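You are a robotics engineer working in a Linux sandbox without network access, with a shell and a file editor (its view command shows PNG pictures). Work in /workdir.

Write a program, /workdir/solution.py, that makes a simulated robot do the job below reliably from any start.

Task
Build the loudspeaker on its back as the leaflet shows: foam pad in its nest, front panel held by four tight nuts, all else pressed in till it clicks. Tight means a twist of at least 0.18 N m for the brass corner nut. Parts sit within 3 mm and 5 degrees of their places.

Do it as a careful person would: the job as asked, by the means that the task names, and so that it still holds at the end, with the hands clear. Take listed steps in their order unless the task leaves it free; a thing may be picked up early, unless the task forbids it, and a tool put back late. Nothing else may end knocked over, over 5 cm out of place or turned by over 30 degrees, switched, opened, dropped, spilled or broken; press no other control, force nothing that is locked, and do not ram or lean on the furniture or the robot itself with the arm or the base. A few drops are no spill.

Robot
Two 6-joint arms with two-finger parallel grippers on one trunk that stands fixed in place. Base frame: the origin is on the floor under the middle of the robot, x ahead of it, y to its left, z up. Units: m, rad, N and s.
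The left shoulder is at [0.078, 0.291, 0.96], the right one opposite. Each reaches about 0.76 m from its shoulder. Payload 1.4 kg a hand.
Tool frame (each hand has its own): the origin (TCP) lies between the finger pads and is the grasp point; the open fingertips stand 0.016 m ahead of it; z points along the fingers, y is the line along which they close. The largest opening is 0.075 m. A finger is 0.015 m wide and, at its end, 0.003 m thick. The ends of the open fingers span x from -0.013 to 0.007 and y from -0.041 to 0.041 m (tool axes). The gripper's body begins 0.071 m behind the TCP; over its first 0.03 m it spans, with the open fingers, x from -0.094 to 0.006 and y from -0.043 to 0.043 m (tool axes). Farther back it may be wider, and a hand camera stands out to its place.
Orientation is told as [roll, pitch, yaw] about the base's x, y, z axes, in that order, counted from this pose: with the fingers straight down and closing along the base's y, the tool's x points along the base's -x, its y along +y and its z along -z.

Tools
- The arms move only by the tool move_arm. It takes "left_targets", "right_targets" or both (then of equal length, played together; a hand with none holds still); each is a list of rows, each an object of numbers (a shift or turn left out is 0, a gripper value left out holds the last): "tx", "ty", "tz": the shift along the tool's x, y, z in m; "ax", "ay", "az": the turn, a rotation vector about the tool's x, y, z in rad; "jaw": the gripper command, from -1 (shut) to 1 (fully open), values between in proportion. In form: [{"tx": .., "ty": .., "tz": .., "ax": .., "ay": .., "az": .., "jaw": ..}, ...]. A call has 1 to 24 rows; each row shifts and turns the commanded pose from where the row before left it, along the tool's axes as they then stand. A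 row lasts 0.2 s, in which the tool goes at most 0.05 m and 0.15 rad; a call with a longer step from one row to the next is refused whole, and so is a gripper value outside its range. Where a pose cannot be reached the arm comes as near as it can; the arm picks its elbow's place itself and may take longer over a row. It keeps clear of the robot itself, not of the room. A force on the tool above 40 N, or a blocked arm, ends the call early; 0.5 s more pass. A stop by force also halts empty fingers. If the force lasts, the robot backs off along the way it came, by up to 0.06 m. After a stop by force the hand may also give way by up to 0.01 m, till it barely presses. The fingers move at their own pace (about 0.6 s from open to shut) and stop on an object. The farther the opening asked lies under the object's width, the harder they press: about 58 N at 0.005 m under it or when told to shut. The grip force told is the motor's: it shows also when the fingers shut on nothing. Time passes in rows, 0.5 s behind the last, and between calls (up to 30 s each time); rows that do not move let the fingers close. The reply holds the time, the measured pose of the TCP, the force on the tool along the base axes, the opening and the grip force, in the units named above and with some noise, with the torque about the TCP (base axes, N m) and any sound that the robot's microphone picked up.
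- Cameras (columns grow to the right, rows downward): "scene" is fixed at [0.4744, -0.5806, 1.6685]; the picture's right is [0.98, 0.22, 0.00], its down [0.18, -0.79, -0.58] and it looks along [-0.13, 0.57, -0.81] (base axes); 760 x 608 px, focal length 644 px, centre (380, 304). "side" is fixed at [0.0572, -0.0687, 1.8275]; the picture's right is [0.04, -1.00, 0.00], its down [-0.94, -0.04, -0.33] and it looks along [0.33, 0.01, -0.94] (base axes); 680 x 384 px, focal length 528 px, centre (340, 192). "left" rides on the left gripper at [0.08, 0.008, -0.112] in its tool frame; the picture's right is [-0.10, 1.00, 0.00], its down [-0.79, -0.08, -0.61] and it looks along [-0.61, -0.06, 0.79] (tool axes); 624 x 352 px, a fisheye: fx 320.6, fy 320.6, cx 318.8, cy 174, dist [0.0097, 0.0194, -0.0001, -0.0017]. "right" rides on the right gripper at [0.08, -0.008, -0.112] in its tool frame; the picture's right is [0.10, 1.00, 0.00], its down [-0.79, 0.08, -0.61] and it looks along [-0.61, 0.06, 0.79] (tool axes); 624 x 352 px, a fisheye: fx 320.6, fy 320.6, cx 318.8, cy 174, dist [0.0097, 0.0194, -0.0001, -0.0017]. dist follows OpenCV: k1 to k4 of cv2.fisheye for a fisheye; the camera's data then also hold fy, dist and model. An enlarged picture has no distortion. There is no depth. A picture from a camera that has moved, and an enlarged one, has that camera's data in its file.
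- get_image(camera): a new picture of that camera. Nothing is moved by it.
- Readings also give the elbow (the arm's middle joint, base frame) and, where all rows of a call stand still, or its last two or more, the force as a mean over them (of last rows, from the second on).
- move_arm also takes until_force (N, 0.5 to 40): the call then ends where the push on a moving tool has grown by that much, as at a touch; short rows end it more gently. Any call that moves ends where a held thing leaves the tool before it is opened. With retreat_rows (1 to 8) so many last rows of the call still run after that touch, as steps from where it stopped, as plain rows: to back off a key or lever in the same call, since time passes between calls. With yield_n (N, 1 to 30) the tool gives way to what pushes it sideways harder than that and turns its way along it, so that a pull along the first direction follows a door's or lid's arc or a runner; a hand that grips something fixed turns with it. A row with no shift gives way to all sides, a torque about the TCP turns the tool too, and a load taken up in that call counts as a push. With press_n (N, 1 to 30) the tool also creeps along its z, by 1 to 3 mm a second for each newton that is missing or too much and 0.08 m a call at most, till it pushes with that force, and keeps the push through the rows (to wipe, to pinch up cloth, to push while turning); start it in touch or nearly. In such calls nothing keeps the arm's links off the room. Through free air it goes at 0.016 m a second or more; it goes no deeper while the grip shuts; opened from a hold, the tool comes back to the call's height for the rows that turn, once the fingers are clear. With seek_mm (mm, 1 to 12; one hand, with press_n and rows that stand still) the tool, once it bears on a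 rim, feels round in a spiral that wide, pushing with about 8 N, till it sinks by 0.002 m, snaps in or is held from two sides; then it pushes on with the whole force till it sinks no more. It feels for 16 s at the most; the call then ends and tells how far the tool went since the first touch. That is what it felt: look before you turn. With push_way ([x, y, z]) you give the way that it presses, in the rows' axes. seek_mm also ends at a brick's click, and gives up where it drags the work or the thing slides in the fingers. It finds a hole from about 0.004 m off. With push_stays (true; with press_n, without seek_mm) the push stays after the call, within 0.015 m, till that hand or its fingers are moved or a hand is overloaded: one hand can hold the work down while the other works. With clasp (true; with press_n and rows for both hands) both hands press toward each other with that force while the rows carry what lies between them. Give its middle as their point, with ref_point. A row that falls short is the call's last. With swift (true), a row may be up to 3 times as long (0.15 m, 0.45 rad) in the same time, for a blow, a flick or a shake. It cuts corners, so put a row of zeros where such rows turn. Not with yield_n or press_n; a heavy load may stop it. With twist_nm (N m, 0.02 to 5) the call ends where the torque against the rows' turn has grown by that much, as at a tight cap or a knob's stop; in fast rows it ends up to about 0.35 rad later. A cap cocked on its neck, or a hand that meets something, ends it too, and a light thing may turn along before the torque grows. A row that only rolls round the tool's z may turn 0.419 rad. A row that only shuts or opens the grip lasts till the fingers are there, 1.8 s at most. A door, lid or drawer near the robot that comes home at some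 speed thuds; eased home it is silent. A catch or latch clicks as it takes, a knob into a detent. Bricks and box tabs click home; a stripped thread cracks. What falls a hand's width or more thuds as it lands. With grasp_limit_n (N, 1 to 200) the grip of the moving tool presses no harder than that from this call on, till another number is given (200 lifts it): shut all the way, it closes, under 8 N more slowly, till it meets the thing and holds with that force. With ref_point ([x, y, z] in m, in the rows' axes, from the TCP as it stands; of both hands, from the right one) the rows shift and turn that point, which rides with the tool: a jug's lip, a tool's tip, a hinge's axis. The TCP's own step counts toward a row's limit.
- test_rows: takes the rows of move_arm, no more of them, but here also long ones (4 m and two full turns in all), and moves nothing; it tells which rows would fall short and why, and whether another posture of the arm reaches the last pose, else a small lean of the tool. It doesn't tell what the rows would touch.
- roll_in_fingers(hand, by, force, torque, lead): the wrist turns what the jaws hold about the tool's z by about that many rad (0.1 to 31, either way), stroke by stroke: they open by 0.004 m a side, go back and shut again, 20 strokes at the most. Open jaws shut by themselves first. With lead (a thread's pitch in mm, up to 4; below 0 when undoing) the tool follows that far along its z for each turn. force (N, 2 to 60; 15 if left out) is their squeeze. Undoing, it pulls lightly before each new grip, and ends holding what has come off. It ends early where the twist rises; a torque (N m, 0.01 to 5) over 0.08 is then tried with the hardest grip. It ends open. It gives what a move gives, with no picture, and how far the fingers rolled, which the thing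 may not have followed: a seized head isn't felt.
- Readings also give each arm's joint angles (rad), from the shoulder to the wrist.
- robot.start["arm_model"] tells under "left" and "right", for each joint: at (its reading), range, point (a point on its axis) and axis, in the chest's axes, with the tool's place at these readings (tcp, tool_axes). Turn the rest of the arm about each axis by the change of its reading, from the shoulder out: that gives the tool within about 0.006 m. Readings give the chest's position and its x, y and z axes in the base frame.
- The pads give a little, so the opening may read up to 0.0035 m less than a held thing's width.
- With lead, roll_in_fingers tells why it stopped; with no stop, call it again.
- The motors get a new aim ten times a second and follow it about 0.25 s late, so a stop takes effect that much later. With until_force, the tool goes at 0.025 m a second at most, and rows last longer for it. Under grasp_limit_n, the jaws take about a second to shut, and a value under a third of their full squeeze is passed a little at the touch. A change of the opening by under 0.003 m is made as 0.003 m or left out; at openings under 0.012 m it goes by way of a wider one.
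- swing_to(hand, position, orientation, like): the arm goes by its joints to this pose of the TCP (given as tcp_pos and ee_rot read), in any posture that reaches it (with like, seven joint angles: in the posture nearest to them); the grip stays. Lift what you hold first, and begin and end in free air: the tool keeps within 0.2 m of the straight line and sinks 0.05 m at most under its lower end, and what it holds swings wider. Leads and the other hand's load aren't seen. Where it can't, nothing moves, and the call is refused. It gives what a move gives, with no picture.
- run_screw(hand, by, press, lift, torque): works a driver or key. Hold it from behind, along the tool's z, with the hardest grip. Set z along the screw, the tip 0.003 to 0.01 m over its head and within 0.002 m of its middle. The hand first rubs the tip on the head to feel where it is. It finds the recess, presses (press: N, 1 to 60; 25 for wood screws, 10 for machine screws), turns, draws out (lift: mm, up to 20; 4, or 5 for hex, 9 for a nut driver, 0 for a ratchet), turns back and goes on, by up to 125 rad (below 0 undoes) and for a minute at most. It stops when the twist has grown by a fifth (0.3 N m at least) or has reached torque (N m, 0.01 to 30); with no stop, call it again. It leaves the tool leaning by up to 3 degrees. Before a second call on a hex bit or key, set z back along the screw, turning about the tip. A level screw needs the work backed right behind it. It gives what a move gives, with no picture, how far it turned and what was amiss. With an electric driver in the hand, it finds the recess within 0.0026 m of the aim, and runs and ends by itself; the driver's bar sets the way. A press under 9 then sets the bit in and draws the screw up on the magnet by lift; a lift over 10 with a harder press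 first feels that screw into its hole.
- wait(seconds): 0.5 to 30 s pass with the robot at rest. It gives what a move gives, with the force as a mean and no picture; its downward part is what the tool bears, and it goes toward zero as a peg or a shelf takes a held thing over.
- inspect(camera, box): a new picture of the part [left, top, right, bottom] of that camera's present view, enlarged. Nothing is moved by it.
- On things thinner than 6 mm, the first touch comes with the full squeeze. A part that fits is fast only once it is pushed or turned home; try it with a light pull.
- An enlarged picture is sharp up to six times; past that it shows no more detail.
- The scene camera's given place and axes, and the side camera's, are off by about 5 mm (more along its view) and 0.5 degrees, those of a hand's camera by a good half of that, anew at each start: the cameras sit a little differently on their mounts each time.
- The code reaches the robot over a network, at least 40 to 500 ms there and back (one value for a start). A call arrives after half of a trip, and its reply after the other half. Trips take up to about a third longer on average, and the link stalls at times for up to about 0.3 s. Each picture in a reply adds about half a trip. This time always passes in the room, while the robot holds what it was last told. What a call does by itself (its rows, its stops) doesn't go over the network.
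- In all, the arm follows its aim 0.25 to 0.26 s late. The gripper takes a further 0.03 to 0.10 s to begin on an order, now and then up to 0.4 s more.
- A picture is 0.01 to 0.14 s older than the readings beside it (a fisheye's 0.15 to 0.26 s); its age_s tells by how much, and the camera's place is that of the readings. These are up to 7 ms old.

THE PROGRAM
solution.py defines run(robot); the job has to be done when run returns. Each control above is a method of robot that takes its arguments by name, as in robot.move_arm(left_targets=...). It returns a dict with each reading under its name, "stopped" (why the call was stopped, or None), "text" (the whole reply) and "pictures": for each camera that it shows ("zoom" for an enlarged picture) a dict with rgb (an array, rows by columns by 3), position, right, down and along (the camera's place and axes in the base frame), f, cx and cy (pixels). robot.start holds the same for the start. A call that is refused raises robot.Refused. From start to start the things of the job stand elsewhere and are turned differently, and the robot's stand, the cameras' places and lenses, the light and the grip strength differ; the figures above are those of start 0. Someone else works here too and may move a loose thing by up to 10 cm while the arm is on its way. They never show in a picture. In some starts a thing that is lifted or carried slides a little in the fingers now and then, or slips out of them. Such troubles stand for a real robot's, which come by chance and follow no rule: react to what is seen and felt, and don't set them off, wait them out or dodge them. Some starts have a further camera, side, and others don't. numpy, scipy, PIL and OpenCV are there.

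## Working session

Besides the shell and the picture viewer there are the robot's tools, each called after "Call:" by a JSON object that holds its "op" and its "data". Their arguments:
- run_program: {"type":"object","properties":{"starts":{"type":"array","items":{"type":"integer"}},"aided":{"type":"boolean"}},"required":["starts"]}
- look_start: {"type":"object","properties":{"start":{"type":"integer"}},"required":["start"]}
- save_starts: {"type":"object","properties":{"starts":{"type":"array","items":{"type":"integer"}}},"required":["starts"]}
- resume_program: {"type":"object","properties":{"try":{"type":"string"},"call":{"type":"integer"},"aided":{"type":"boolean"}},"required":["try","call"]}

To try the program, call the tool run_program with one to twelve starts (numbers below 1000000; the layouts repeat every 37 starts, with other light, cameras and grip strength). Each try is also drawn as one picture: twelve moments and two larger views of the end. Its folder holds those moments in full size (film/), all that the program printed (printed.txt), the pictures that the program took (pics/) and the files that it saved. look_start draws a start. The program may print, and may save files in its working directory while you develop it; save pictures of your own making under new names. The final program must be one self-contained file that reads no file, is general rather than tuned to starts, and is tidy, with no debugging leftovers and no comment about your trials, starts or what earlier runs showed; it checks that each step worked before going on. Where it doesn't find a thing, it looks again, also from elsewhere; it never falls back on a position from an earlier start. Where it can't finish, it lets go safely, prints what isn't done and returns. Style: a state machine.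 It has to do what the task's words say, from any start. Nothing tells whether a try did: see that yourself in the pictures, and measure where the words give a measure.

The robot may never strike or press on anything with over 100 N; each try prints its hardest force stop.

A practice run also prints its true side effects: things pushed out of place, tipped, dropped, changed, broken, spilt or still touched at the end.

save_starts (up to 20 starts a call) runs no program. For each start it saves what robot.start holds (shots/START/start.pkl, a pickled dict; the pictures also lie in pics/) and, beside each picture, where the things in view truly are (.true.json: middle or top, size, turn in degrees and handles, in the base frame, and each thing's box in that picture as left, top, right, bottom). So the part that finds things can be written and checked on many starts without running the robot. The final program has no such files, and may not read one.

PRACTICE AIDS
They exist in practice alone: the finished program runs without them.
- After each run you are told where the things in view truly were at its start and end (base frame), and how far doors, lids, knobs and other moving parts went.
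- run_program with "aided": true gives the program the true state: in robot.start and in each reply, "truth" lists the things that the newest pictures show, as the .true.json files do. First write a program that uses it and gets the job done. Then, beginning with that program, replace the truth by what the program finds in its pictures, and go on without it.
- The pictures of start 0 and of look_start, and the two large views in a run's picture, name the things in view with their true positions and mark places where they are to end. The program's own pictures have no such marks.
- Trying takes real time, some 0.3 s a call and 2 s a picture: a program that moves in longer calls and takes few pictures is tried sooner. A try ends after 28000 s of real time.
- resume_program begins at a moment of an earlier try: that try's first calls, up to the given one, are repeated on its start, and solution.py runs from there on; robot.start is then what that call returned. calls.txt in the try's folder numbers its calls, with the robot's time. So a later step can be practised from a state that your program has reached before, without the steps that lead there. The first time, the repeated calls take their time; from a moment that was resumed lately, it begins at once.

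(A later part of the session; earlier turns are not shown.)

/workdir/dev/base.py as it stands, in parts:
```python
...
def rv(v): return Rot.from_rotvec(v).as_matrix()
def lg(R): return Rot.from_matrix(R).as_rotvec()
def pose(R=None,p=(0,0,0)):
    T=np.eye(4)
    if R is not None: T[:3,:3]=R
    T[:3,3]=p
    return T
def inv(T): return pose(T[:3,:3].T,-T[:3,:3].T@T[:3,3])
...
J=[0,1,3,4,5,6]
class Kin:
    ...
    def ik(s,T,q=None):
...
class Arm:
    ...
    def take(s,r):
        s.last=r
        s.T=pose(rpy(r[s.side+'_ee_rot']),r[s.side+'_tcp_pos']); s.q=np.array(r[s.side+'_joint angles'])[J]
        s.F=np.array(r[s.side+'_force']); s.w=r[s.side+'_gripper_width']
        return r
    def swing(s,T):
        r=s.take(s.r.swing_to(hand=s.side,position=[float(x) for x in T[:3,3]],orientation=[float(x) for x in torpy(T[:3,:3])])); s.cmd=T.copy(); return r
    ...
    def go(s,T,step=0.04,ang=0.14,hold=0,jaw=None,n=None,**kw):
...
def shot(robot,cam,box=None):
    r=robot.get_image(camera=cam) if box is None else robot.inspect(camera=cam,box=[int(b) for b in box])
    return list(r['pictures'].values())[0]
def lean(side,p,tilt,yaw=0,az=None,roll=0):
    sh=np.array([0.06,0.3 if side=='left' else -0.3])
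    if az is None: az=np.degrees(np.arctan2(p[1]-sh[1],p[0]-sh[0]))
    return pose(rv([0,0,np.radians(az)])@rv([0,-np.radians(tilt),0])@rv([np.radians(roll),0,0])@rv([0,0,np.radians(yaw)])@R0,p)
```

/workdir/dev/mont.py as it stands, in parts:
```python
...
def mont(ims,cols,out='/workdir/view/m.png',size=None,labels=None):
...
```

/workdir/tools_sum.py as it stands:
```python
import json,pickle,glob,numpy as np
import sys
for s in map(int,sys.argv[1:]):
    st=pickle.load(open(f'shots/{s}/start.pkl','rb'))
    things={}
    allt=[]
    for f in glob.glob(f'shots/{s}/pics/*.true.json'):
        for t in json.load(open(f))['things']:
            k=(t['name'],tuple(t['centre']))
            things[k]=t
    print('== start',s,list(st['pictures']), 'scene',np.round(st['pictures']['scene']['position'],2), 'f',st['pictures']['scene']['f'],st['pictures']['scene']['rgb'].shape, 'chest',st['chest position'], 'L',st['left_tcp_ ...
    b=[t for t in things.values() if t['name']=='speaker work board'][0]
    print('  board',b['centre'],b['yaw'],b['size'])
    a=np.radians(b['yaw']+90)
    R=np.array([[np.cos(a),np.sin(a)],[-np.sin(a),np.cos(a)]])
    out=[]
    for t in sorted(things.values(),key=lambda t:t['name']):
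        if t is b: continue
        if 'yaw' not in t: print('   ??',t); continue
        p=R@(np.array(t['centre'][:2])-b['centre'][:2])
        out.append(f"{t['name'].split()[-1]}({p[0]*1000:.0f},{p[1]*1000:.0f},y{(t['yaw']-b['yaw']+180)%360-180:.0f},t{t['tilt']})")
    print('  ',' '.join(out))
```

```bash
cd /workdir
cat > dev/vis0.py <<'EOF'
from base import *
from scipy.ndimage import map_coordinates
class View:
    def __init__(s,p):
        s.rgb=np.asarray(p['rgb']); s.f,s.cx,s.cy=p['f'],p['cx'],p['cy']
        u,_,vt=np.linalg.svd(np.array([p['right'],p['down'],p['along']]).T)
        s.T=pose(u@vt,p['position']); s.h,s.w=s.rgb.shape[:2]
    def proj(s,P,T=None):
        T=s.T if T is None else T
        c=(np.atleast_2d(P)-T[:3,3])@T[:3,:3]
        return c[:,:2]/np.maximum(c[:,2:],1e-3)*s.f+[s.cx-.5,s.cy-.5]
    def ray(s,uv,T=None):
        T=s.T if T is None else T
        uv=np.atleast_2d(uv)
        return np.c_[(uv-[s.cx-.5,s.cy-.5])/s.f,np.ones(len(uv))]@T[:3,:3].T
    def ortho(s,z,x0,x1,y0,y1,res,T=None):
        X,Y=np.meshgrid(np.arange(x1,x0,-res),np.arange(y1,y0,-res),indexing='ij')
        uv=s.proj(np.c_[X.ravel(),Y.ravel(),np.full(X.size,z)],T).astype(np.float32).reshape(*X.shape,2)
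        return cv2.remap(s.rgb,uv[...,0],uv[...,1],cv2.INTER_CUBIC)
EOF
cat > solution.py <<'EOF'
import sys; sys.path.insert(0,'/workdir/dev')
from base import *
def run(robot):
    L=Arm(robot,'left');R=Arm(robot,'right')
    data=[]
    def rec(a,boxes):
        r=a.take(robot.wait(seconds=0.6))
        for b in boxes:
            p=shot(robot,a.side,b)
            data.append(dict(side=a.side,cmd=a.cmd.copy(),T=a.T.copy(),q=a.q.copy(),pic=p,box=b,w=a.w))
    c=np.array([t for t in robot.start['truth'] if t['name']=='speaker cabinet'][0]['centre'])*[1,1,0]
    B=[90,0,530,350]
    rng=np.random.default_rng(0)
    R.swing(lean('right',(0.3,-0.45,1.0),0))
    for a,sg in ((L,1),(R,-1)):
        n=0;first=True
        while n<24:
            tilt=rng.uniform(-5,45); yaw=rng.uniform(-70,70); roll=rng.uniform(-20,20)
            tgt=c+[rng.uniform(-.06,.06),rng.uniform(-.03,.06),0.82]
            T=lean(a.side,tgt,tilt,yaw,roll=roll)
            d=T[:3,:3]@np.array([-0.45,0,0.89])
            T[:3,3]=tgt-d*rng.uniform(0.10,0.2)
            if T[2,3]<0.91 or (T@[0.08,0,-.112,1])[2]<0.93 or (T@[0.08,0,-.112,1])[0]<0.16: continue
            q,e=a.k.ik(T,[0,0.6,1.3,1.0,1.57,0])
            if e>1e-4 or q[2]<0.6: continue
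            try:
                a.swing(T) if first else a.go(T)
            except robot.Refused as e: print(e); continue
            first=False;n+=1
            rec(a,[B])
        a.go(lean(a.side,(0.3,sg*0.3,1.0),0)); a.go(lean(a.side,(0.3,sg*0.45,1.0),0))
    pickle.dump((c,data),open('data.pkl','wb'))
EOF
```

```text
(no output)
```

Call:
{"op": "run_program", "data": {"starts": [3,5], "aided": true}}

```text
start 3: the program ran to its end; ended at 172 s after 149 calls; force stops 0; side effects: none; picture: runs/008_start3/film.png
truly, at the start (base frame, m): yellow foam pad middle [0.451, 0.319, 0.784], turned -90.0 degrees; cream front panel middle [0.376, 0.172, 0.789], turned -90.0 degrees; green crossover board middle [0.351, 0.365, 0.785], turned -125.0 degrees; blue capacitor middle [0.235, 0.19, 0.779], turned -96.0 degrees; brass corner nut middle [0.273, -0.112, 0.776], turned 5.0 degrees; brass corner nut middle [0.274, -0.177, 0.776], turned 151.0 degrees; brass corner nut middle [0.271, -0.252, 0.776], turned -90.0 degrees; brass corner nut middle [0.271, -0.31, 0.776], turned -90.0 degrees; woofer middle [0.456, -0.166, 0.803], turned -90.0 degrees; silver trim ring middle [0.456, -0.306, 0.775], turned -90.0 degrees; tweeter middle [0.338, -0.112, 0.786], turned 138.0 degrees; grey port tube middle [0.32, -0.359, 0.785], turned 28.0 degrees; grey port tube middle [0.296, -0.23, 0.785], turned 166.0 degrees; speaker cabinet middle [0.376, -0.006, 0.823], turned -90.0 degrees; speaker work board middle [0.376, -0.006, 0.773], turned -90.0 degrees; loudspeaker leaflet middle [0.632, -0.095, 0.893], turned -91.0 degrees
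truly, at the end (base frame, m): yellow foam pad middle [0.451, 0.319, 0.784], turned -90.0 degrees; cream front panel middle [0.376, 0.172, 0.789], turned -90.0 degrees; green crossover board middle [0.351, 0.365, 0.785], turned -125.0 degrees; blue capacitor middle [0.235, 0.19, 0.779], turned -96.0 degrees; brass corner nut middle [0.273, -0.112, 0.776], turned 5.0 degrees; brass corner nut middle [0.274, -0.177, 0.776], turned 151.0 degrees; brass corner nut middle [0.271, -0.252, 0.776], turned -90.0 degrees; brass corner nut middle [0.271, -0.31, 0.776], turned -90.0 degrees; woofer middle [0.456, -0.166, 0.803], turned -90.0 degrees; silver trim ring middle [0.456, -0.306, 0.775], turned -90.0 degrees; tweeter middle [0.338, -0.112, 0.786], turned 138.0 degrees; grey port tube middle [0.32, -0.359, 0.785], turned 28.0 degrees; grey port tube middle [0.296, -0.23, 0.785], turned 166.0 degrees; coffee pot middle [0.57, -0.413, 0.805], turned 90.0 degrees; lighter trigger middle [0.516, 0.655, 0.788], slid to -0.0 (shut 0.0, open 0.003); candle snuffer middle [0.577, 0.613, 0.782], turned -92.0 degrees
truly, parts that move: lighter trigger slides from 0 (shut) to 3 (open) mm: -0 at the start, -0 to -0 on the way, -0 at the end

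start 5: the program ran to its end; ended at 164 s after 149 calls; force stops 0; side effects: none; picture: runs/008_start5/film.png
truly, at the start (base frame, m): yellow foam pad middle [0.494, 0.39, 0.784], turned 8.0 degrees; cream front panel middle [0.426, 0.222, 0.789], turned -90.0 degrees; green crossover board middle [0.339, 0.415, 0.785], turned -143.0 degrees; blue capacitor middle [0.326, 0.347, 0.779], turned -39.0 degrees; brass corner nut middle [0.321, -0.086, 0.776], turned -90.0 degrees; brass corner nut middle [0.321, -0.144, 0.776], turned -90.0 degrees; brass corner nut middle [0.321, -0.202, 0.776], turned -90.0 degrees; brass corner nut middle [0.321, -0.26, 0.776], turned -90.0 degrees; woofer middle [0.506, -0.116, 0.803], turned -90.0 degrees; silver trim ring middle [0.506, -0.256, 0.775], turned -90.0 degrees; tweeter middle [0.37, -0.277, 0.786], turned 49.0 degrees; grey port tube middle [0.386, -0.063, 0.785], turned 124.0 degrees; grey port tube middle [0.287, -0.321, 0.785], turned -63.0 degrees; speaker cabinet middle [0.426, 0.044, 0.823], turned -90.0 degrees; speaker work board middle [0.426, 0.044, 0.773], turned -90.0 degrees; loudspeaker leaflet middle [0.68, -0.045, 0.893], turned -90.0 degrees
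truly, at the end (base frame, m): yellow foam pad middle [0.494, 0.39, 0.784], turned 8.0 degrees; cream front panel middle [0.426, 0.222, 0.789], turned -90.0 degrees; green crossover board middle [0.339, 0.415, 0.785], turned -143.0 degrees; blue capacitor middle [0.326, 0.347, 0.779], turned -39.0 degrees; brass corner nut middle [0.321, -0.086, 0.776], turned -90.0 degrees; brass corner nut middle [0.321, -0.144, 0.776], turned -90.0 degrees; brass corner nut middle [0.321, -0.202, 0.776], turned -90.0 degrees; brass corner nut middle [0.321, -0.26, 0.776], turned -90.0 degrees; woofer middle [0.506, -0.116, 0.803], turned -90.0 degrees; silver trim ring middle [0.506, -0.256, 0.775], turned -90.0 degrees; tweeter middle [0.37, -0.277, 0.786], turned 49.0 degrees; grey port tube middle [0.386, -0.063, 0.785], turned 124.0 degrees; grey port tube middle [0.287, -0.321, 0.785], turned -63.0 degrees; coffee pot middle [0.62, -0.363, 0.805], turned 90.0 degrees; lighter trigger middle [0.565, 0.706, 0.788], slid to -0.0 (shut 0.0, open 0.003); candle snuffer middle [0.627, 0.663, 0.782], turned -92.0 degrees
truly, parts that move: lighter trigger slides from 0 (shut) to 3 (open) mm: -0 at the start, -0 to -0 on the way, -0 at the end
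```

```bash
cd /workdir; cat > dev/vis.py <<'EOF'
from base import *
from scipy.ndimage import gaussian_filter1d, maximum_filter1d
MM=1e-3
def moved(T,P): return np.asarray(P)@T[:3,:3].T+T[:3,3]
def unit(v):
    v=np.asarray(v,float); return v/np.maximum(np.linalg.norm(v,axis=-1,keepdims=True),1e-12)
def twist(x):
    return pose(rv(x[3:]),x[:3])
def spread(centre,shifts=(),turns=()):
    cols=[np.r_[s,0,0,0] for s in shifts]+[np.r_[np.cross(centre,w),w] for w in turns]
    return np.array(cols,float).T
class Shape:
    """Solids (for hiding) and outlines (for fitting), in mm."""
    def __init__(s):
        s.solids=[];s.lines=[];s.circles=[];s.barrels=[]
    def box(s,lo,hi,edges='top',holes=(),tag=''):
        s.solids.append(('box',np.array(lo)*MM,np.array(hi)*MM,np.array(holes).reshape(-1,3)*MM))
        if edges: s.rect(lo,hi,hi[2],tag)
        if edges=='all':
            s.rect(lo,hi,lo[2],tag+'_low')
            for x in (lo[0],hi[0]):
                for y in (lo[1],hi[1]): s.line((x,y,lo[2]),(x,y,hi[2]),tag+'_side')
        return s
    def rect(s,lo,hi,z,tag=''):
        c=[(lo[0],lo[1],z),(hi[0],lo[1],z),(hi[0],hi[1],z),(lo[0],hi[1],z)]
        for i in range(4): s.line(c[i],c[(i+1)%4],tag)
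        return s
    def line(s,a,b,tag=''):
        s.lines.append((np.array(a)*MM,np.array(b)*MM,tag)); return s
    def circle(s,x,y,z,r,tag=''):
        s.circles.append((np.array([x,y,z])*MM,r*MM,tag)); return s
    def cyl(s,x,y,r,z0,z1,bore=0,edges='tsb',tag=''):
        s.solids.append(('cyl',np.array([x,y,z0])*MM,np.array([r,r,z1])*MM,np.array([(x,y,bore)] if bore else []).reshape(-1,3)*MM))
        if 't' in edges: s.circle(x,y,z1,r,tag+'_top')
        if 'b' in edges: s.circle(x,y,z0,r,tag+'_low')
        if 's' in edges: s.barrels.append((np.array([x,y])*MM,r*MM,z0*MM,z1*MM,tag+'_side'))
        if bore and 'T' in edges: s.circle(x,y,z1,bore,tag+'_bore')
        if bore and 'B' in edges: s.circle(x,y,z0,bore,tag+'_borelow')
        return s
    def outline(s,eye,gap):
        """Points and tangents along all outlines as seen from eye (shape frame); gap: spacing per m of distance."""
        lines=list(s.lines)
        for c,r,z0,z1,tag in s.barrels:
            d=eye[:2]-c; n=np.linalg.norm(d)
            if n>r:
                for sg in (1,-1):
                    a=np.arctan2(d[1],d[0])+sg*np.arccos(r/n); p=c+r*np.array([np.cos(a),np.sin(a)])
                    lines.append((np.r_[p,z0],np.r_[p,z1],tag))
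        P,D,G=[],[],[]
        for a,b,tag in lines:
            step=gap*max(np.linalg.norm((a+b)/2-eye),0.08)
            n=int(np.clip(np.linalg.norm(b-a)/step,1,40))
            P.append(a+np.outer((np.arange(n)+.5)/n,b-a)); D.append(np.tile(unit(b-a),(n,1))); G+=[tag]*n
        for c,r,tag in s.circles:
            n=int(np.clip(2*np.pi*r/(gap*np.linalg.norm(c-eye)),10,80)); a=np.arange(n)*2*np.pi/n
            P.append(c+r*np.c_[np.cos(a),np.sin(a),0*a]); D.append(np.c_[-np.sin(a),np.cos(a),0*a]); G+=[tag]*n
        return np.vstack(P),np.vstack(D),np.array(G)
    def hides(s,eye,P,grow=-0.00025):
        d=P-eye; d=np.where(np.abs(d)<1e-9,1e-9,d); out=np.zeros(len(P),bool)
        for kind,a,b,holes in s.solids:
            if kind=='box':
                t0=(a-grow-eye)/d; t1=(b+grow-eye)/d
                near=np.minimum(t0,t1).max(1); far=np.maximum(t0,t1).min(1)
            else:
                t0=(a[2]-grow-eye[2])/d[:,2]; t1=(b[2]+grow-eye[2])/d[:,2]
                o=eye[:2]-a[:2]; A=(d[:,:2]**2).sum(1); B=d[:,:2]@o
                q=B*B-A*(o@o-(b[0]+grow)**2); root=np.sqrt(np.maximum(q,0))
                near=np.maximum(np.minimum(t0,t1),(-B-root)/A); far=np.minimum(np.maximum(t0,t1),(-B+root)/A)
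            near=np.maximum(near,0); far=np.minimum(far,1)
            hit=near<far
            for x,y,r in holes:
                hit&=~np.logical_and.reduce([np.linalg.norm(eye[:2]+t[:,None]*d[:,:2]-(x,y),axis=1)<r-grow for t in (near,far)])
            out|=hit
        return out
def hand_hulls(w):
    out=[]
    for sg in (1,-1):
        sec=[(16,-6,3.5),(-3,-20,7),(-45,-62,24),(-58,-85,30),(-72,-96,31)]
        for a,b in zip(sec,sec[1:]):
            out.append(np.array([(x,sg*(w*500+t),z) for z,x0,th in (a,b) for x in (x0,7.5) for t in (0,th)])*MM)
    out.append(np.array([(x,y,z) for x in (-96,8) for y in (-46,46) for z in (-70,-100)])*MM)
    out.append(np.array([(x,y,z) for x in (-80,-10) for y in (-36,36) for z in (-100,-125)])*MM)
    return out
class View:
    def __init__(s,p):
        s.rgb=np.asarray(p['rgb']); s.f,s.cx,s.cy=p['f'],p['cx']-.5,p['cy']-.5
        u,_,vt=np.linalg.svd(np.array([p['right'],p['down'],p['along']]).T)
        s.T=pose(u@vt,p['position']); s.h,s.w=s.rgb.shape[:2]
        s.free=np.ones((s.h,s.w),np.uint8); s._lv={}
    def proj(s,P):
        c=(np.atleast_2d(P)-s.T[:3,3])@s.T[:3,:3]
        return c[:,:2]/np.maximum(c[:,2:],1e-3)*s.f+[s.cx,s.cy]
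    def ray(s,uv):
        uv=np.atleast_2d(uv)
        return np.c_[(uv-[s.cx,s.cy])/s.f,np.ones(len(uv))]@s.T[:3,:3].T
    def onplane(s,uv,z):
        d=s.ray(uv); return s.T[:3,3]+d*((z-s.T[2,3])/d[:,2:])
    def cover(s,hulls,margin=3):
        m=np.zeros_like(s.free)
        for H in hulls:
            cv2.fillConvexPoly(m,cv2.convexHull(np.clip(s.proj(H),-9000,9000).round().astype(np.int32)),1)
        s.free&=1-cv2.dilate(m,np.ones((2*margin+1,2*margin+1),np.uint8))
    def level(s,k):
        if k not in s._lv: s._lv[k]=cv2.GaussianBlur(s.rgb.astype(np.float32),(0,0),0.8*k)
        return s._lv[k]
    def ortho(s,z,x0,x1,y0,y1,res,T=np.eye(4)):
        X,Y=np.meshgrid(np.arange(x1,x0,-res),np.arange(y1,y0,-res),indexing='ij')
        uv=s.proj(moved(T,np.c_[X.ravel(),Y.ravel(),np.full(X.size,z)])).astype(np.float32).reshape(*X.shape,2)
        return cv2.remap(s.rgb,uv[...,0],uv[...,1],cv2.INTER_CUBIC)
def samples(v,parts,blockers=(),gap=7,grow=0.002):
    eye=v.T[:3,3]; Ps,Ds,Gs=[],[],[]
    for sh,T in parts:
        P,D,G=sh.outline(moved(inv(T),eye),gap/v.f); Ps.append(moved(T,P)); Ds.append(D@T[:3,:3].T); Gs.append(G)
    P,D,G=np.vstack(Ps),np.vstack(Ds),np.concatenate(Gs)
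    c=(P-eye)@v.T[:3,:3]; uv=v.proj(P)
    ok=(c[:,2]>0.02)&(uv>3).all(1)&(uv<[v.w-4,v.h-4]).all(1)
    ok[ok]=v.free[uv[ok,1].round().astype(int),uv[ok,0].round().astype(int)]>0
    P,D,G,c,uv=P[ok],D[ok],G[ok],c[ok],uv[ok]
    ok=np.ones(len(P),bool)
    for items,g in ((parts,-0.00025),(blockers,grow)):
        for sh,T in items:
            I=inv(T); ok&=~sh.hides(moved(I,eye),moved(I,P),g)
    P,D,G,c,uv=P[ok],D[ok],G[ok],c[ok],uv[ok]
    t=unit(v.proj(P+1e-4*D)-uv); n=np.c_[-t[:,1],t[:,0]]
    g=(np.c_[n,-(n*c[:,:2]).sum(1)/c[:,2]]*v.f/c[:,2:])@v.T[:3,:3].T
    return dict(P=P,uv=uv,t=t,n=n,J=np.c_[g,np.cross(P,g)],tag=G)
def profiles(v,S,k,reach):
    """Edge strength (0..1) across each outline point, at steps of k pixels."""
    o=np.arange(-reach-1,reach+2)*k
    img=v.level(k); along=0; across=0
    base=S['uv'][:,None]+o[None,:,None]*S['n'][:,None]
    taps=[cv2.remap(img,(base+a*k*S['t'][:,None]).astype(np.float32),None,cv2.INTER_LINEAR,borderMode=cv2.BORDER_REPLICATE) for a in (-2,0,2)]
    col=sum(taps)/3
    across=np.linalg.norm(col[:,2:]-col[:,:-2],axis=2)
    along=np.linalg.norm(taps[2]-taps[0],axis=2)[:,1:-1]/2
    light=gaussian_filter1d(np.linalg.norm(col,axis=2),3,axis=1)[:,1:-1]
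    e=np.maximum(across-along,0)/(light+60)
    free=cv2.remap(v.free,base[:,1:-1].astype(np.float32),None,cv2.INTER_NEAREST)
    peak=np.zeros_like(e,bool); peak[:,1:-1]=(across[:,1:-1]>=across[:,:-2])&(across[:,1:-1]>across[:,2:])
    sub=np.zeros_like(e)
    sub[:,1:-1]=np.clip((across[:,:-2]-across[:,2:])/np.minimum(2*(across[:,:-2]-2*across[:,1:-1]+across[:,2:]),-1e-6),-.5,.5)
    E=np.where(peak&(free>0),e**2/(e**2+0.07**2),0)*(e>0.02)
    return E,sub+np.arange(-reach,reach+1),col[:,1:-1]
def settle(J,E,at,x,x0,scales,trust):
    """Soft-assigned least squares on the linearised outline; x in units of the prior's spread."""
    for sg in scales:
        r=at-(J@x)[:,None]
        p=E*np.exp(-.5*(r/sg)**2)
        tot=p.sum(1); w=tot/(tot+0.15)*trust/sg**2
        d=(p*r).sum(1)/np.maximum(tot,1e-9)
        H=J.T@(J*w[:,None])+np.eye(len(x))
        x=x+np.linalg.solve(H,J.T@(w*d)-(x+x0))
    r=at-(J@x)[:,None]
    hit=(E*np.exp(-.5*(r/1.2)**2)).max(1)
    return x,hit,H
RNG=np.random.default_rng(1)
def fit(views,parts,B,blockers=(),gap=7,search=True):
    """Moves the parts together, within the twists B (6 x k, one sigma each), till their outlines lie on the pictures' edges."""
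    M=np.eye(4); x0=np.zeros(B.shape[1]); size=None; trust=0.15
    for it in range(6):
        cur=[(sh,M@T) for sh,T in parts]
        Ss=[samples(v,cur,blockers,gap) for v in views]
        if sum(len(S['P']) for S in Ss)<12: return M,0.,None
        Js=[S['J']@B for S in Ss]
        if size is None: size=[2.5*np.percentile(np.linalg.norm(j,axis=1),75) if len(j) and search else 6 for j in Js]
        ks=[int(np.clip(np.ceil(z/24),1,6)) for z in size]
        reach=int(np.clip(max(z/k for z,k in zip(size,ks))*1.3+3,7,40))
        pr=[(profiles(v,S,k,reach),j/k) for v,S,k,j in zip(views,Ss,ks,Js) if len(j)]
        E=np.vstack([p[0][0] for p in pr]); at=np.vstack([p[0][1] for p in pr]); Jm=np.vstack([p[1] for p in pr])
        starts=[np.zeros_like(x0)]
        if it==0 and search:
            soft=gaussian_filter1d(maximum_filter1d(E,3,axis=1),1.2,axis=1); soft[:,[0,-1]]=0
            X=RNG.normal(size=(2500,len(x0)))*RNG.uniform(.4,1.3,(2500,1))
            rows=np.arange(len(E))
            for shrink in (0.25,0.1,None):
                sc=soft[rows,np.clip((X@Jm.T+reach+.5).astype(int),0,2*reach)].sum(1)*trust-.5*(X**2).sum(1)
                X=X[np.argsort(-sc)[:40]]
                if shrink: X=np.vstack([X,(X[:,None]+RNG.normal(size=(40,25,len(x0)))*shrink).reshape(-1,len(x0))])
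            for x in X:
                if len(starts)<7 and all(np.abs(Jm@(x-y)).mean()>1.5 for y in starts): starts.append(x)
        sols=[settle(Jm,E,at,x,x0,(3,2.5,2,1.5,1.2,1,1) if it<2 else (1.5,1.2,1,1,.8,.8),trust) for x in starts]
        x,hit,H=max(sols,key=lambda a:a[1].sum()*trust*2-.5*((a[0]+x0)**2).sum())
        x0=x0+x; M=twist(B@x)@M
        if it>0 and max(ks)==1 and np.abs(Jm@x).max()<0.5: break
        size=[min(z/2.5,8*k) for z,k in zip(size,ks)]
    return M,float(hit.mean()),dict(n=len(hit),x=x0,cov=B@np.linalg.inv(H)@B.T,hit=hit,tag=np.concatenate([S['tag'] for S in Ss]))
def overlay(v,parts,blockers=(),up=1,col=(255,0,255),img=None):
    if img is None:
        img=v.rgb.copy(); e=cv2.morphologyEx(v.free,cv2.MORPH_GRADIENT,np.ones((2,2),np.uint8))>0; img[e]=(0,255,255)
        img=cv2.resize(img,None,fx=up,fy=up,interpolation=cv2.INTER_CUBIC)
    for u in samples(v,parts,blockers)['uv']:
        cv2.circle(img,tuple((((u+.5)*up-.5)*16).round().astype(int).tolist()),14,col,-1,cv2.LINE_AA,4)
    return img
EOF
cat > dev/geo1.py <<'EOF'
import sys; sys.path.insert(0,'/workdir/dev')
from vis import *; from mont import mont
c,data=pickle.load(open('runs/008_start3/data.pkl','rb'))
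cab=Shape()
H=84
for lo,hi in (((-110,-70,0),(110,-60,H)),((-110,60,0),(110,70,H)),((-110,-60,0),(-100,60,H)),((100,-60,0),(110,60,H))): cab.box(lo,hi,None)
cab.rect((-110,-70),(110,70),H).rect((-100,-60),(100,60),H).rect((-110,-70),(110,70),0)
cab.circle(53,16.5,8,13)
pan=Shape().box((-110,-70,0),(110,70,9))
mat=Shape().rect((-150,-380),(150,380),0)
W=pose(None,c+[0,0,0.771])
parts=[(cab,W),(pan,W@pose(None,(0,.178,.014))),(mat,W)]
ims=[]
for d in data[:6]:
    v=View(d['pic']); v.cover([moved(d['T'],h) for h in hand_hulls(d['w'])])
    t=time.time()
    M,sc,info=fit([v],parts,spread(d['T'][:3,3],np.eye(3)*0.004,np.eye(3)*0.04))
    I=inv(M); print(round(sc,2),info['n'],np.round((moved(I,d['T'][:3,3])-d['T'][:3,3])*1000,1),np.round(np.degrees(lg(I[:3,:3])),2),round(time.time()-t,2))
    ims.append(overlay(v,[(s,M@T) for s,T in parts]))
mont(ims,3,'view/a.png',size=500)
EOF
python3 dev/geo1.py
```

```text
0.67 310 [ 3.5 -2.7 -5.5] [ 1.89  0.01 -2.35] 0.05
0.67 356 [ 7.5  0.6 -6.2] [ 3.58 -0.71 -1.76] 0.03
0.65 258 [ 4.   0.7 -5.6] [ 1.5  -0.36 -2.76] 0.03
0.62 364 [ 8.3  5.7 -3.8] [ 3.57 -0.43 -1.95] 0.04
0.61 333 [ 5.5  1.9 -6.2] [ 2.75 -0.22 -2.2 ] 0.03
0.63 296 [ 3.1 -1.1 -5.3] [ 1.93 -0.28 -2.29] 0.03
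```

View /workdir/view/a.png

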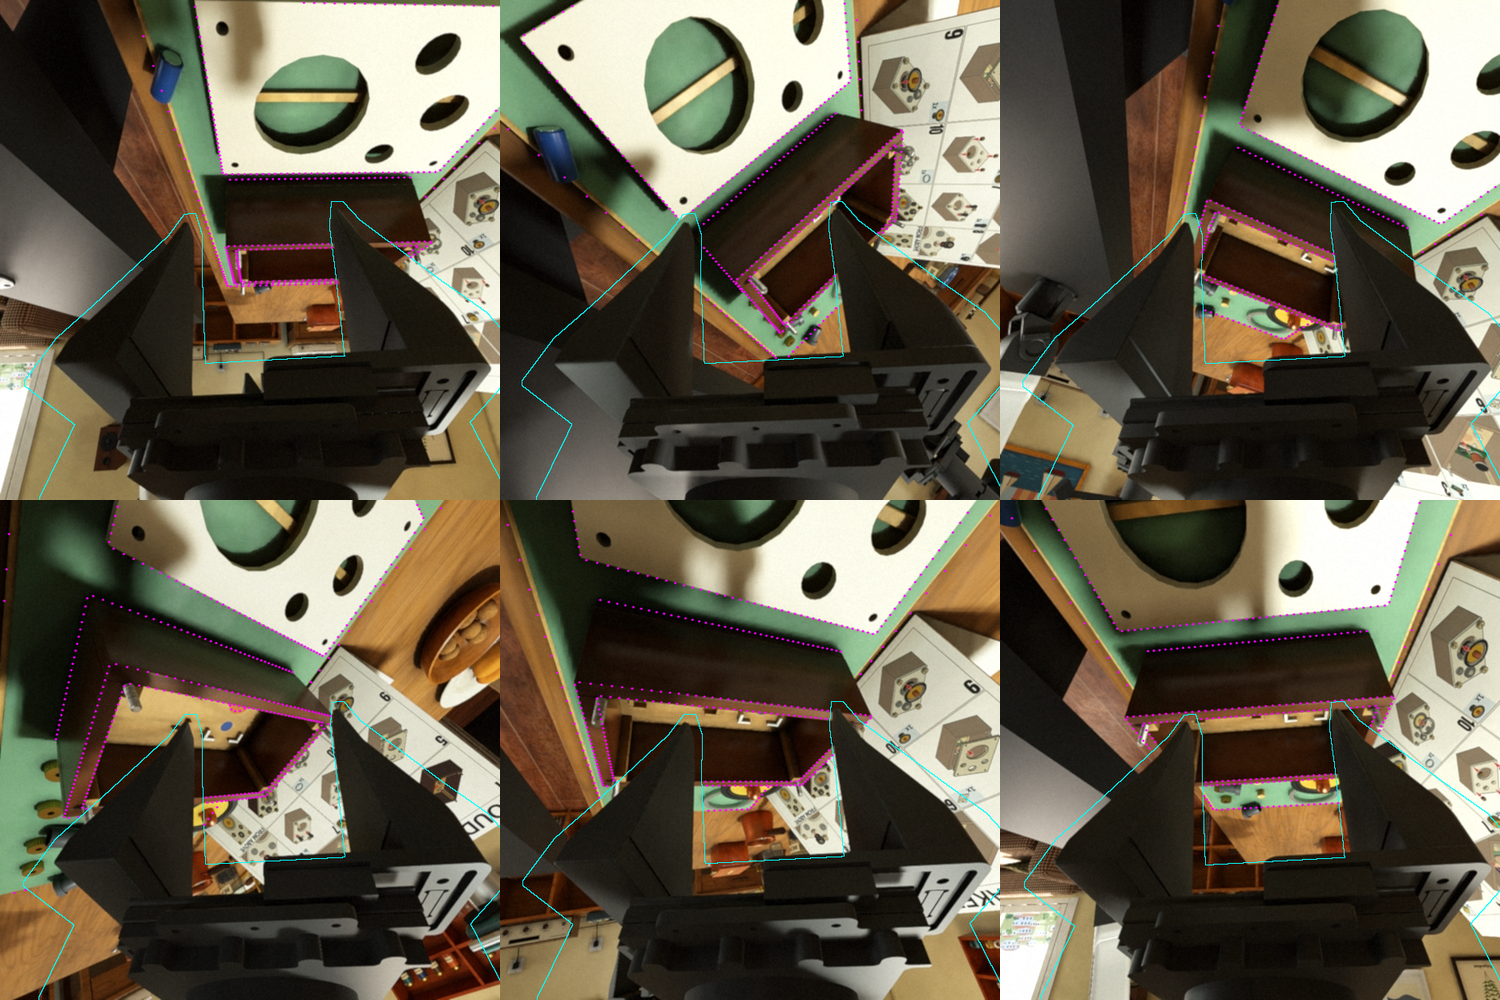

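```bash
cd /workdir; cat >> dev/geo1.py <<'EOF'
def grid(img,x0,x1,y0,y1,res):
    img=img.copy()
    for x in range(int(np.ceil(x0/10))*10,int(x1)+1,10):
        r=int(round((x1-x)/res)); cv2.line(img,(0,r),(img.shape[1],r),(255,0,255) if x%50==0 else (90,90,255),1); cv2.putText(img,str(x),(2,r-2),0,.35,(255,0,0))
    for y in range(int(np.ceil(y0/10))*10,int(y1)+1,10):
        r=int(round((y1-y)/res)); cv2.line(img,(r,0),(r,img.shape[0]),(255,0,255) if y%50==0 else (90,90,255),1); cv2.putText(img,str(y),(r+2,10),0,.3,(255,0,0))
    return img
d5=pickle.load(open('runs/005_start0/data.pkl','rb'))
W=pose(None,[0.476,0.044,0.771]); parts=[(cab,W),(pan,W@pose(None,(0,.178,.014))),(mat,W)]
def cal(d,parts):
    v=View(d['pic']); v.cover([moved(d['T'],h) for h in hand_hulls(d['w'])])
    M,sc,info=fit([v],parts,spread(d['T'][:3,3],np.eye(3)*0.004,np.eye(3)*0.04)); v.T=inv(M)@v.T; print(sc); return v
v=cal(d5[5],parts); v2=cal(d5[1],parts)
b=(-115,115,-75,75); res=.3
a1=grid(v.ortho(.008,*[x*MM for x in b],res*MM,W),*b,res)
a2=grid(v2.ortho(.008,*[x*MM for x in b],res*MM,W),*b,res)
W3=pose(None,c+[0,0,0.771]); v3=cal(data[0],[(cab,W3),(pan,W3@pose(None,(0,.178,.014))),(mat,W3)])
a3=grid(v3.ortho(.009,*[x*MM for x in b],res*MM,W3@pose(None,(0,.178,.014))),*b,res)
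mont([a1,a2,a3],3,'view/a.png')
EOF
python3 dev/geo1.py | tail -3
```

```text
0.688747353765263
0.6773682687355262
0.6757958381606036
```

View /workdir/view/a.png

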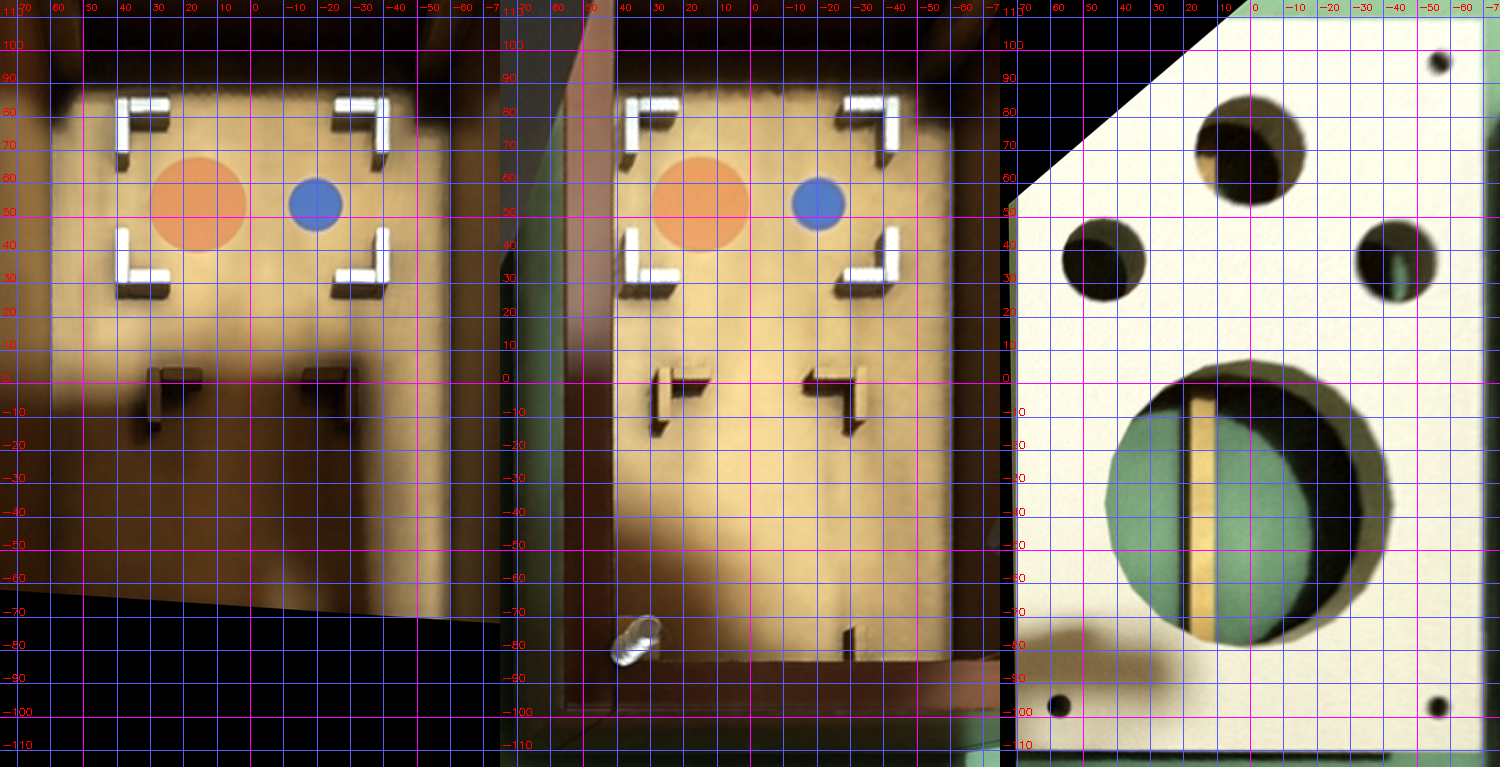

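```bash
cd /workdir; cat > dev/ba.py <<'EOF'
import sys; sys.path.insert(0,'/workdir/dev')
from vis import *; from mont import mont
def bundle(build,par,free,items,its=4,gap=5,verbose=True,win=(3,2,1.5,1.5)):
    """items: list of (view, [(name,T)], B, blockers); build(par)->dict name->Shape. Each item has its own free twist B."""
    for it in range(its):
        sh=build(par); alt=[build({**par,k:par[k]+1e-3}) for k in free]
        H=np.eye(len(free))*0.3; g=np.zeros(len(free)); res=[]; used={}
        for item in items:
            v,pp,B,bl=item
            M,sc,info=fit([v],[(sh[n],T) for n,T in pp],B,bl,search=False)
            pp[:]=[(n,M@T) for n,T in pp]
            parts=[(sh[n],T) for n,T in pp]
            S=samples(v,parts,bl,gap)
            if len(S['P'])<10: continue
            def allp(shs):
                return np.vstack([moved(T,shs[n].outline(moved(inv(T),v.T[:3,3]),gap/v.f)[0]) for n,T in pp])
            A=allp(sh); from scipy.spatial import cKDTree
            idx=cKDTree(A).query(S['P'])[1]
            al=[allp(a) for a in alt]
            if any(len(a)!=len(A) for a in al): continue
            Jp=np.stack([((a[idx]-A[idx])*S['J'][:,:3]).sum(1)/1e-3 for a in al],1)
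            E,at,_=profiles(v,S,1,8); sg=win[min(it,len(win)-1)]
            p=E*np.exp(-.5*(at/sg)**2); j=p.argmax(1); r=at[np.arange(len(j)),j]; w=p.max(1)*(p.max(1)>0.1)/(1+(r/sg)**2)
            Jx=S['J']@B
            Hx=Jx.T@(Jx*w[:,None])+np.eye(B.shape[1])*0.2; C=Jp.T@(Jx*w[:,None]); K=C@np.linalg.inv(Hx)
            H+=Jp.T@(Jp*w[:,None])-K@C.T; g+=Jp.T@(w*r)-K@(Jx.T@(w*r))
            for t,rr,ww in zip(S['tag'],r,p.max(1)): used.setdefault(t,[]).append((rr,ww))
        d=np.linalg.solve(H,g); sd=np.sqrt(np.diag(np.linalg.inv(H)))
        for k,x in zip(free,d): par[k]+=x
    if verbose:
        print(' '.join(f'{k}={par[k]:.2f}({s:.2f})' for k,s in zip(free,sd)))
        print(' '.join(f"{t}:{len(a)}/{np.mean([x[1] for x in a]):.2f}/{np.median([abs(x[0]) for x in a if x[1]>.1] or [9]):.2f}" for t,a in used.items()))
    return par
EOF
cat > dev/geo2.py <<'EOF'
from ba import *
par=dict(H=84,t=10,fl=8,sx=97,sy=57,sr=3,st=104,cx=53.5,oy=15.5,orr=14.5,by=-19.5,br=8,px=22.6,py=35.6,ch=7,cw=4,wx=-36,wr=43,qx=36.5,qy=44,qr=12.5,tx=70,tr=16.5,hr=3.5,hx=97,hy=57,
 pl=110,pw=70,cl=110,cwd=70,pz=23,pt=9,ppy=178,mx=150,my=380,gx=147,gy=377,mz=0,post=10)
def build(p):
    g=type('G',(),p); cab=Shape(); H=g.H; a,b=g.cl,g.cwd; t=g.t
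    for lo,hi in (((-a,-b,0),(a,-b+t,H)),((-a,b-t,0),(a,b,H)),((-a,-b,0),(-a+t,b,H)),((a-t,-b,0),(a,b,H))): cab.box(lo,hi,None)
    cab.rect((-a,-b),(a,b),H,'rim').rect((-a+t,-b+t),(a-t,b-t),H,'inner').rect((-a,-b),(a,b),0,'foot')
    cab.circle(g.cx,g.oy,g.fl,g.orr,'orange').circle(g.cx,g.by,g.fl,g.br,'blue')
    for i in (1,-1):
        for j in (1,-1):
            cab.line((i*a,j*b,0),(i*a,j*b,H),'corner')
            cab.cyl(i*g.sx,j*g.sy,g.sr,H,g.st,edges='s',tag='stud')
            cab.box(np.minimum((i*90,j*50,0),(i*100,j*60,H)),np.maximum((i*90,j*50,0),(i*100,j*60,H)),None)
            x0=g.cx+i*g.px;x1=g.cx+i*(g.px+g.cw);y0=j*g.py;y1=j*(g.py+g.cw);z=g.fl+g.ch
            cab.line((x0,y0,z),(x0,y0-j*11,z),'clipin').line((x0,y0,z),(x0-i*11,y0,z),'clipin').line((x1,y1,z),(x1,y0-j*11,z),'clipout').line((x1,y1,z),(x0-i*11,y1,z),'clipout')
    holes=[(g.wx,0,g.wr),(g.qx,g.qy,g.qr),(g.qx,-g.qy,g.qr),(g.tx,0,g.tr)]+[(i*g.hx,j*g.hy,g.hr) for i in(1,-1) for j in (1,-1)]
    pan=Shape().box((-g.pl,g.ppy-g.pw,g.pz-g.pt),(g.pl,g.ppy+g.pw,g.pz),holes=[(x,y+g.ppy,r) for x,y,r in holes],tag='panel')
    for k,(x,y,r) in enumerate(holes):
        pan.circle(x,y+g.ppy,g.pz,r,'hole%d'%min(k,4))
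        if k<4: pan.circle(x,y+g.ppy,g.pz-g.pt,r,'holelow')
    mat=Shape().rect((-g.gx,-g.gy),(g.gx,g.gy),g.mz,'green')
    return dict(cab=cab,pan=pan,mat=mat)
if __name__=='__main__':
    items=[];meta=[]
    for run in ('008_start3','008_start5'):
        c,data=pickle.load(open(f'/workdir/runs/{run}/data.pkl','rb'))
        W=pose(None,c+[0,0,0.771]); sh=build(par)
        for d in data:
            v=View(d['pic']); v.cover([moved(d['T'],h) for h in hand_hulls(d['w'])])
            M,sc,info=fit([v],[(sh[n],W) for n in sh],spread(d['T'][:3,3],np.eye(3)*0.005,np.eye(3)*0.04))
            print('%.2f'%sc,end=' ')
            if sc>0.45:
                items.append((v,[(n,M@W) for n in sh],spread(d['T'][:3,3],np.eye(3)*0.01,np.eye(3)*0.05),())); meta.append((run,d,W))
    print()
    bundle(build,par,[k for k in par if k not in ('cl','mx','my','post')],items,its=5)
    out=[dict(run=r,side=d['side'],q=d['q'],T=d['T'],cmd=d['cmd'],cam=View(d['pic']).T,fix=W@inv(it[1][0][1])) for it,(r,d,W) in zip(items,meta)]
    pickle.dump(out,open('/workdir/dev/poses.pkl','wb'))
EOF
cd dev; time python3 geo2.py
```

```text
0.75 0.72 0.71 0.67 0.67 0.70 0.73 0.73 0.72 0.67 0.70 0.68 0.74 0.72 0.77 0.61 0.74 0.69 0.72 0.66 0.73 0.67 0.72 0.71 0.78 0.78 0.76 0.75 0.72 0.75 0.74 0.78 0.76 0.75 0.74 0.77 0.71 0.73 0.79 0.79 0.79 0.71 0.73 0.75 0.73 0.75 0.77 0.75 0.74 0.73 0.76 0.72 0.69 0.73 0.77 0.78 0.79 0.74 0.54 0.51 0.71 0.71 0.75 0.56 0.73 0.79 0.68 0.76 0.73 0.75 0.73 0.73 0.80 0.74 0.77 0.72 0.75 0.74 0.77 0.78 0.80 0.76 0.77 0.76 0.75 0.79 0.71 0.73 0.73 0.78 0.77 0.77 0.73 0.76 0.76 0.78 
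H=83.97(0.06) t=10.66(0.01) fl=9.81(0.08) sx=97.28(0.02) sy=57.13(0.02) sr=2.94(0.01) st=104.00(1.83) cx=52.10(0.04) oy=15.91(0.06) orr=14.14(0.04) by=-19.20(0.06) br=7.57(0.05) px=22.85(0.05) py=35.75(0.05) ch=6.20(0.07) cw=3.97(0.05) wx=-36.07(0.02) wr=43.19(0.02) qx=37.19(0.04) qy=44.12(0.03) qr=12.41(0.02) tx=70.23(0.05) tr=16.51(0.03) hr=3.25(0.02) hx=97.24(0.03) hy=57.17(0.03) pl=110.34(0.02) pw=70.20(0.02) cwd=69.89(0.01) pz=22.00(0.06) pt=8.59(0.04) ppy=178.52(0.03) gx=146.70(0.03) gy=376.88(0.17) mz=-0.80(0.08)
rim:10670/0.76/0.19 inner:9890/0.84/0.17 foot:4646/0.60/0.16 corner:4165/0.73/0.20 stud_side:2820/0.69/0.39 panel:5778/0.93/0.10 hole0:3270/0.93/0.15 holelow:2919/0.84/0.14 hole1:641/0.96/0.16 hole2:803/0.97/0.15 hole3:972/0.96/0.14 hole4:1802/0.92/0.16 green:4186/0.63/0.34 clipout:1286/0.93/0.15 clipin:927/0.93/0.16 blue:614/0.92/0.12 orange:1225/0.67/0.10
real	0m45.333s
user	0m49.434s
sys	0m1.067s
```

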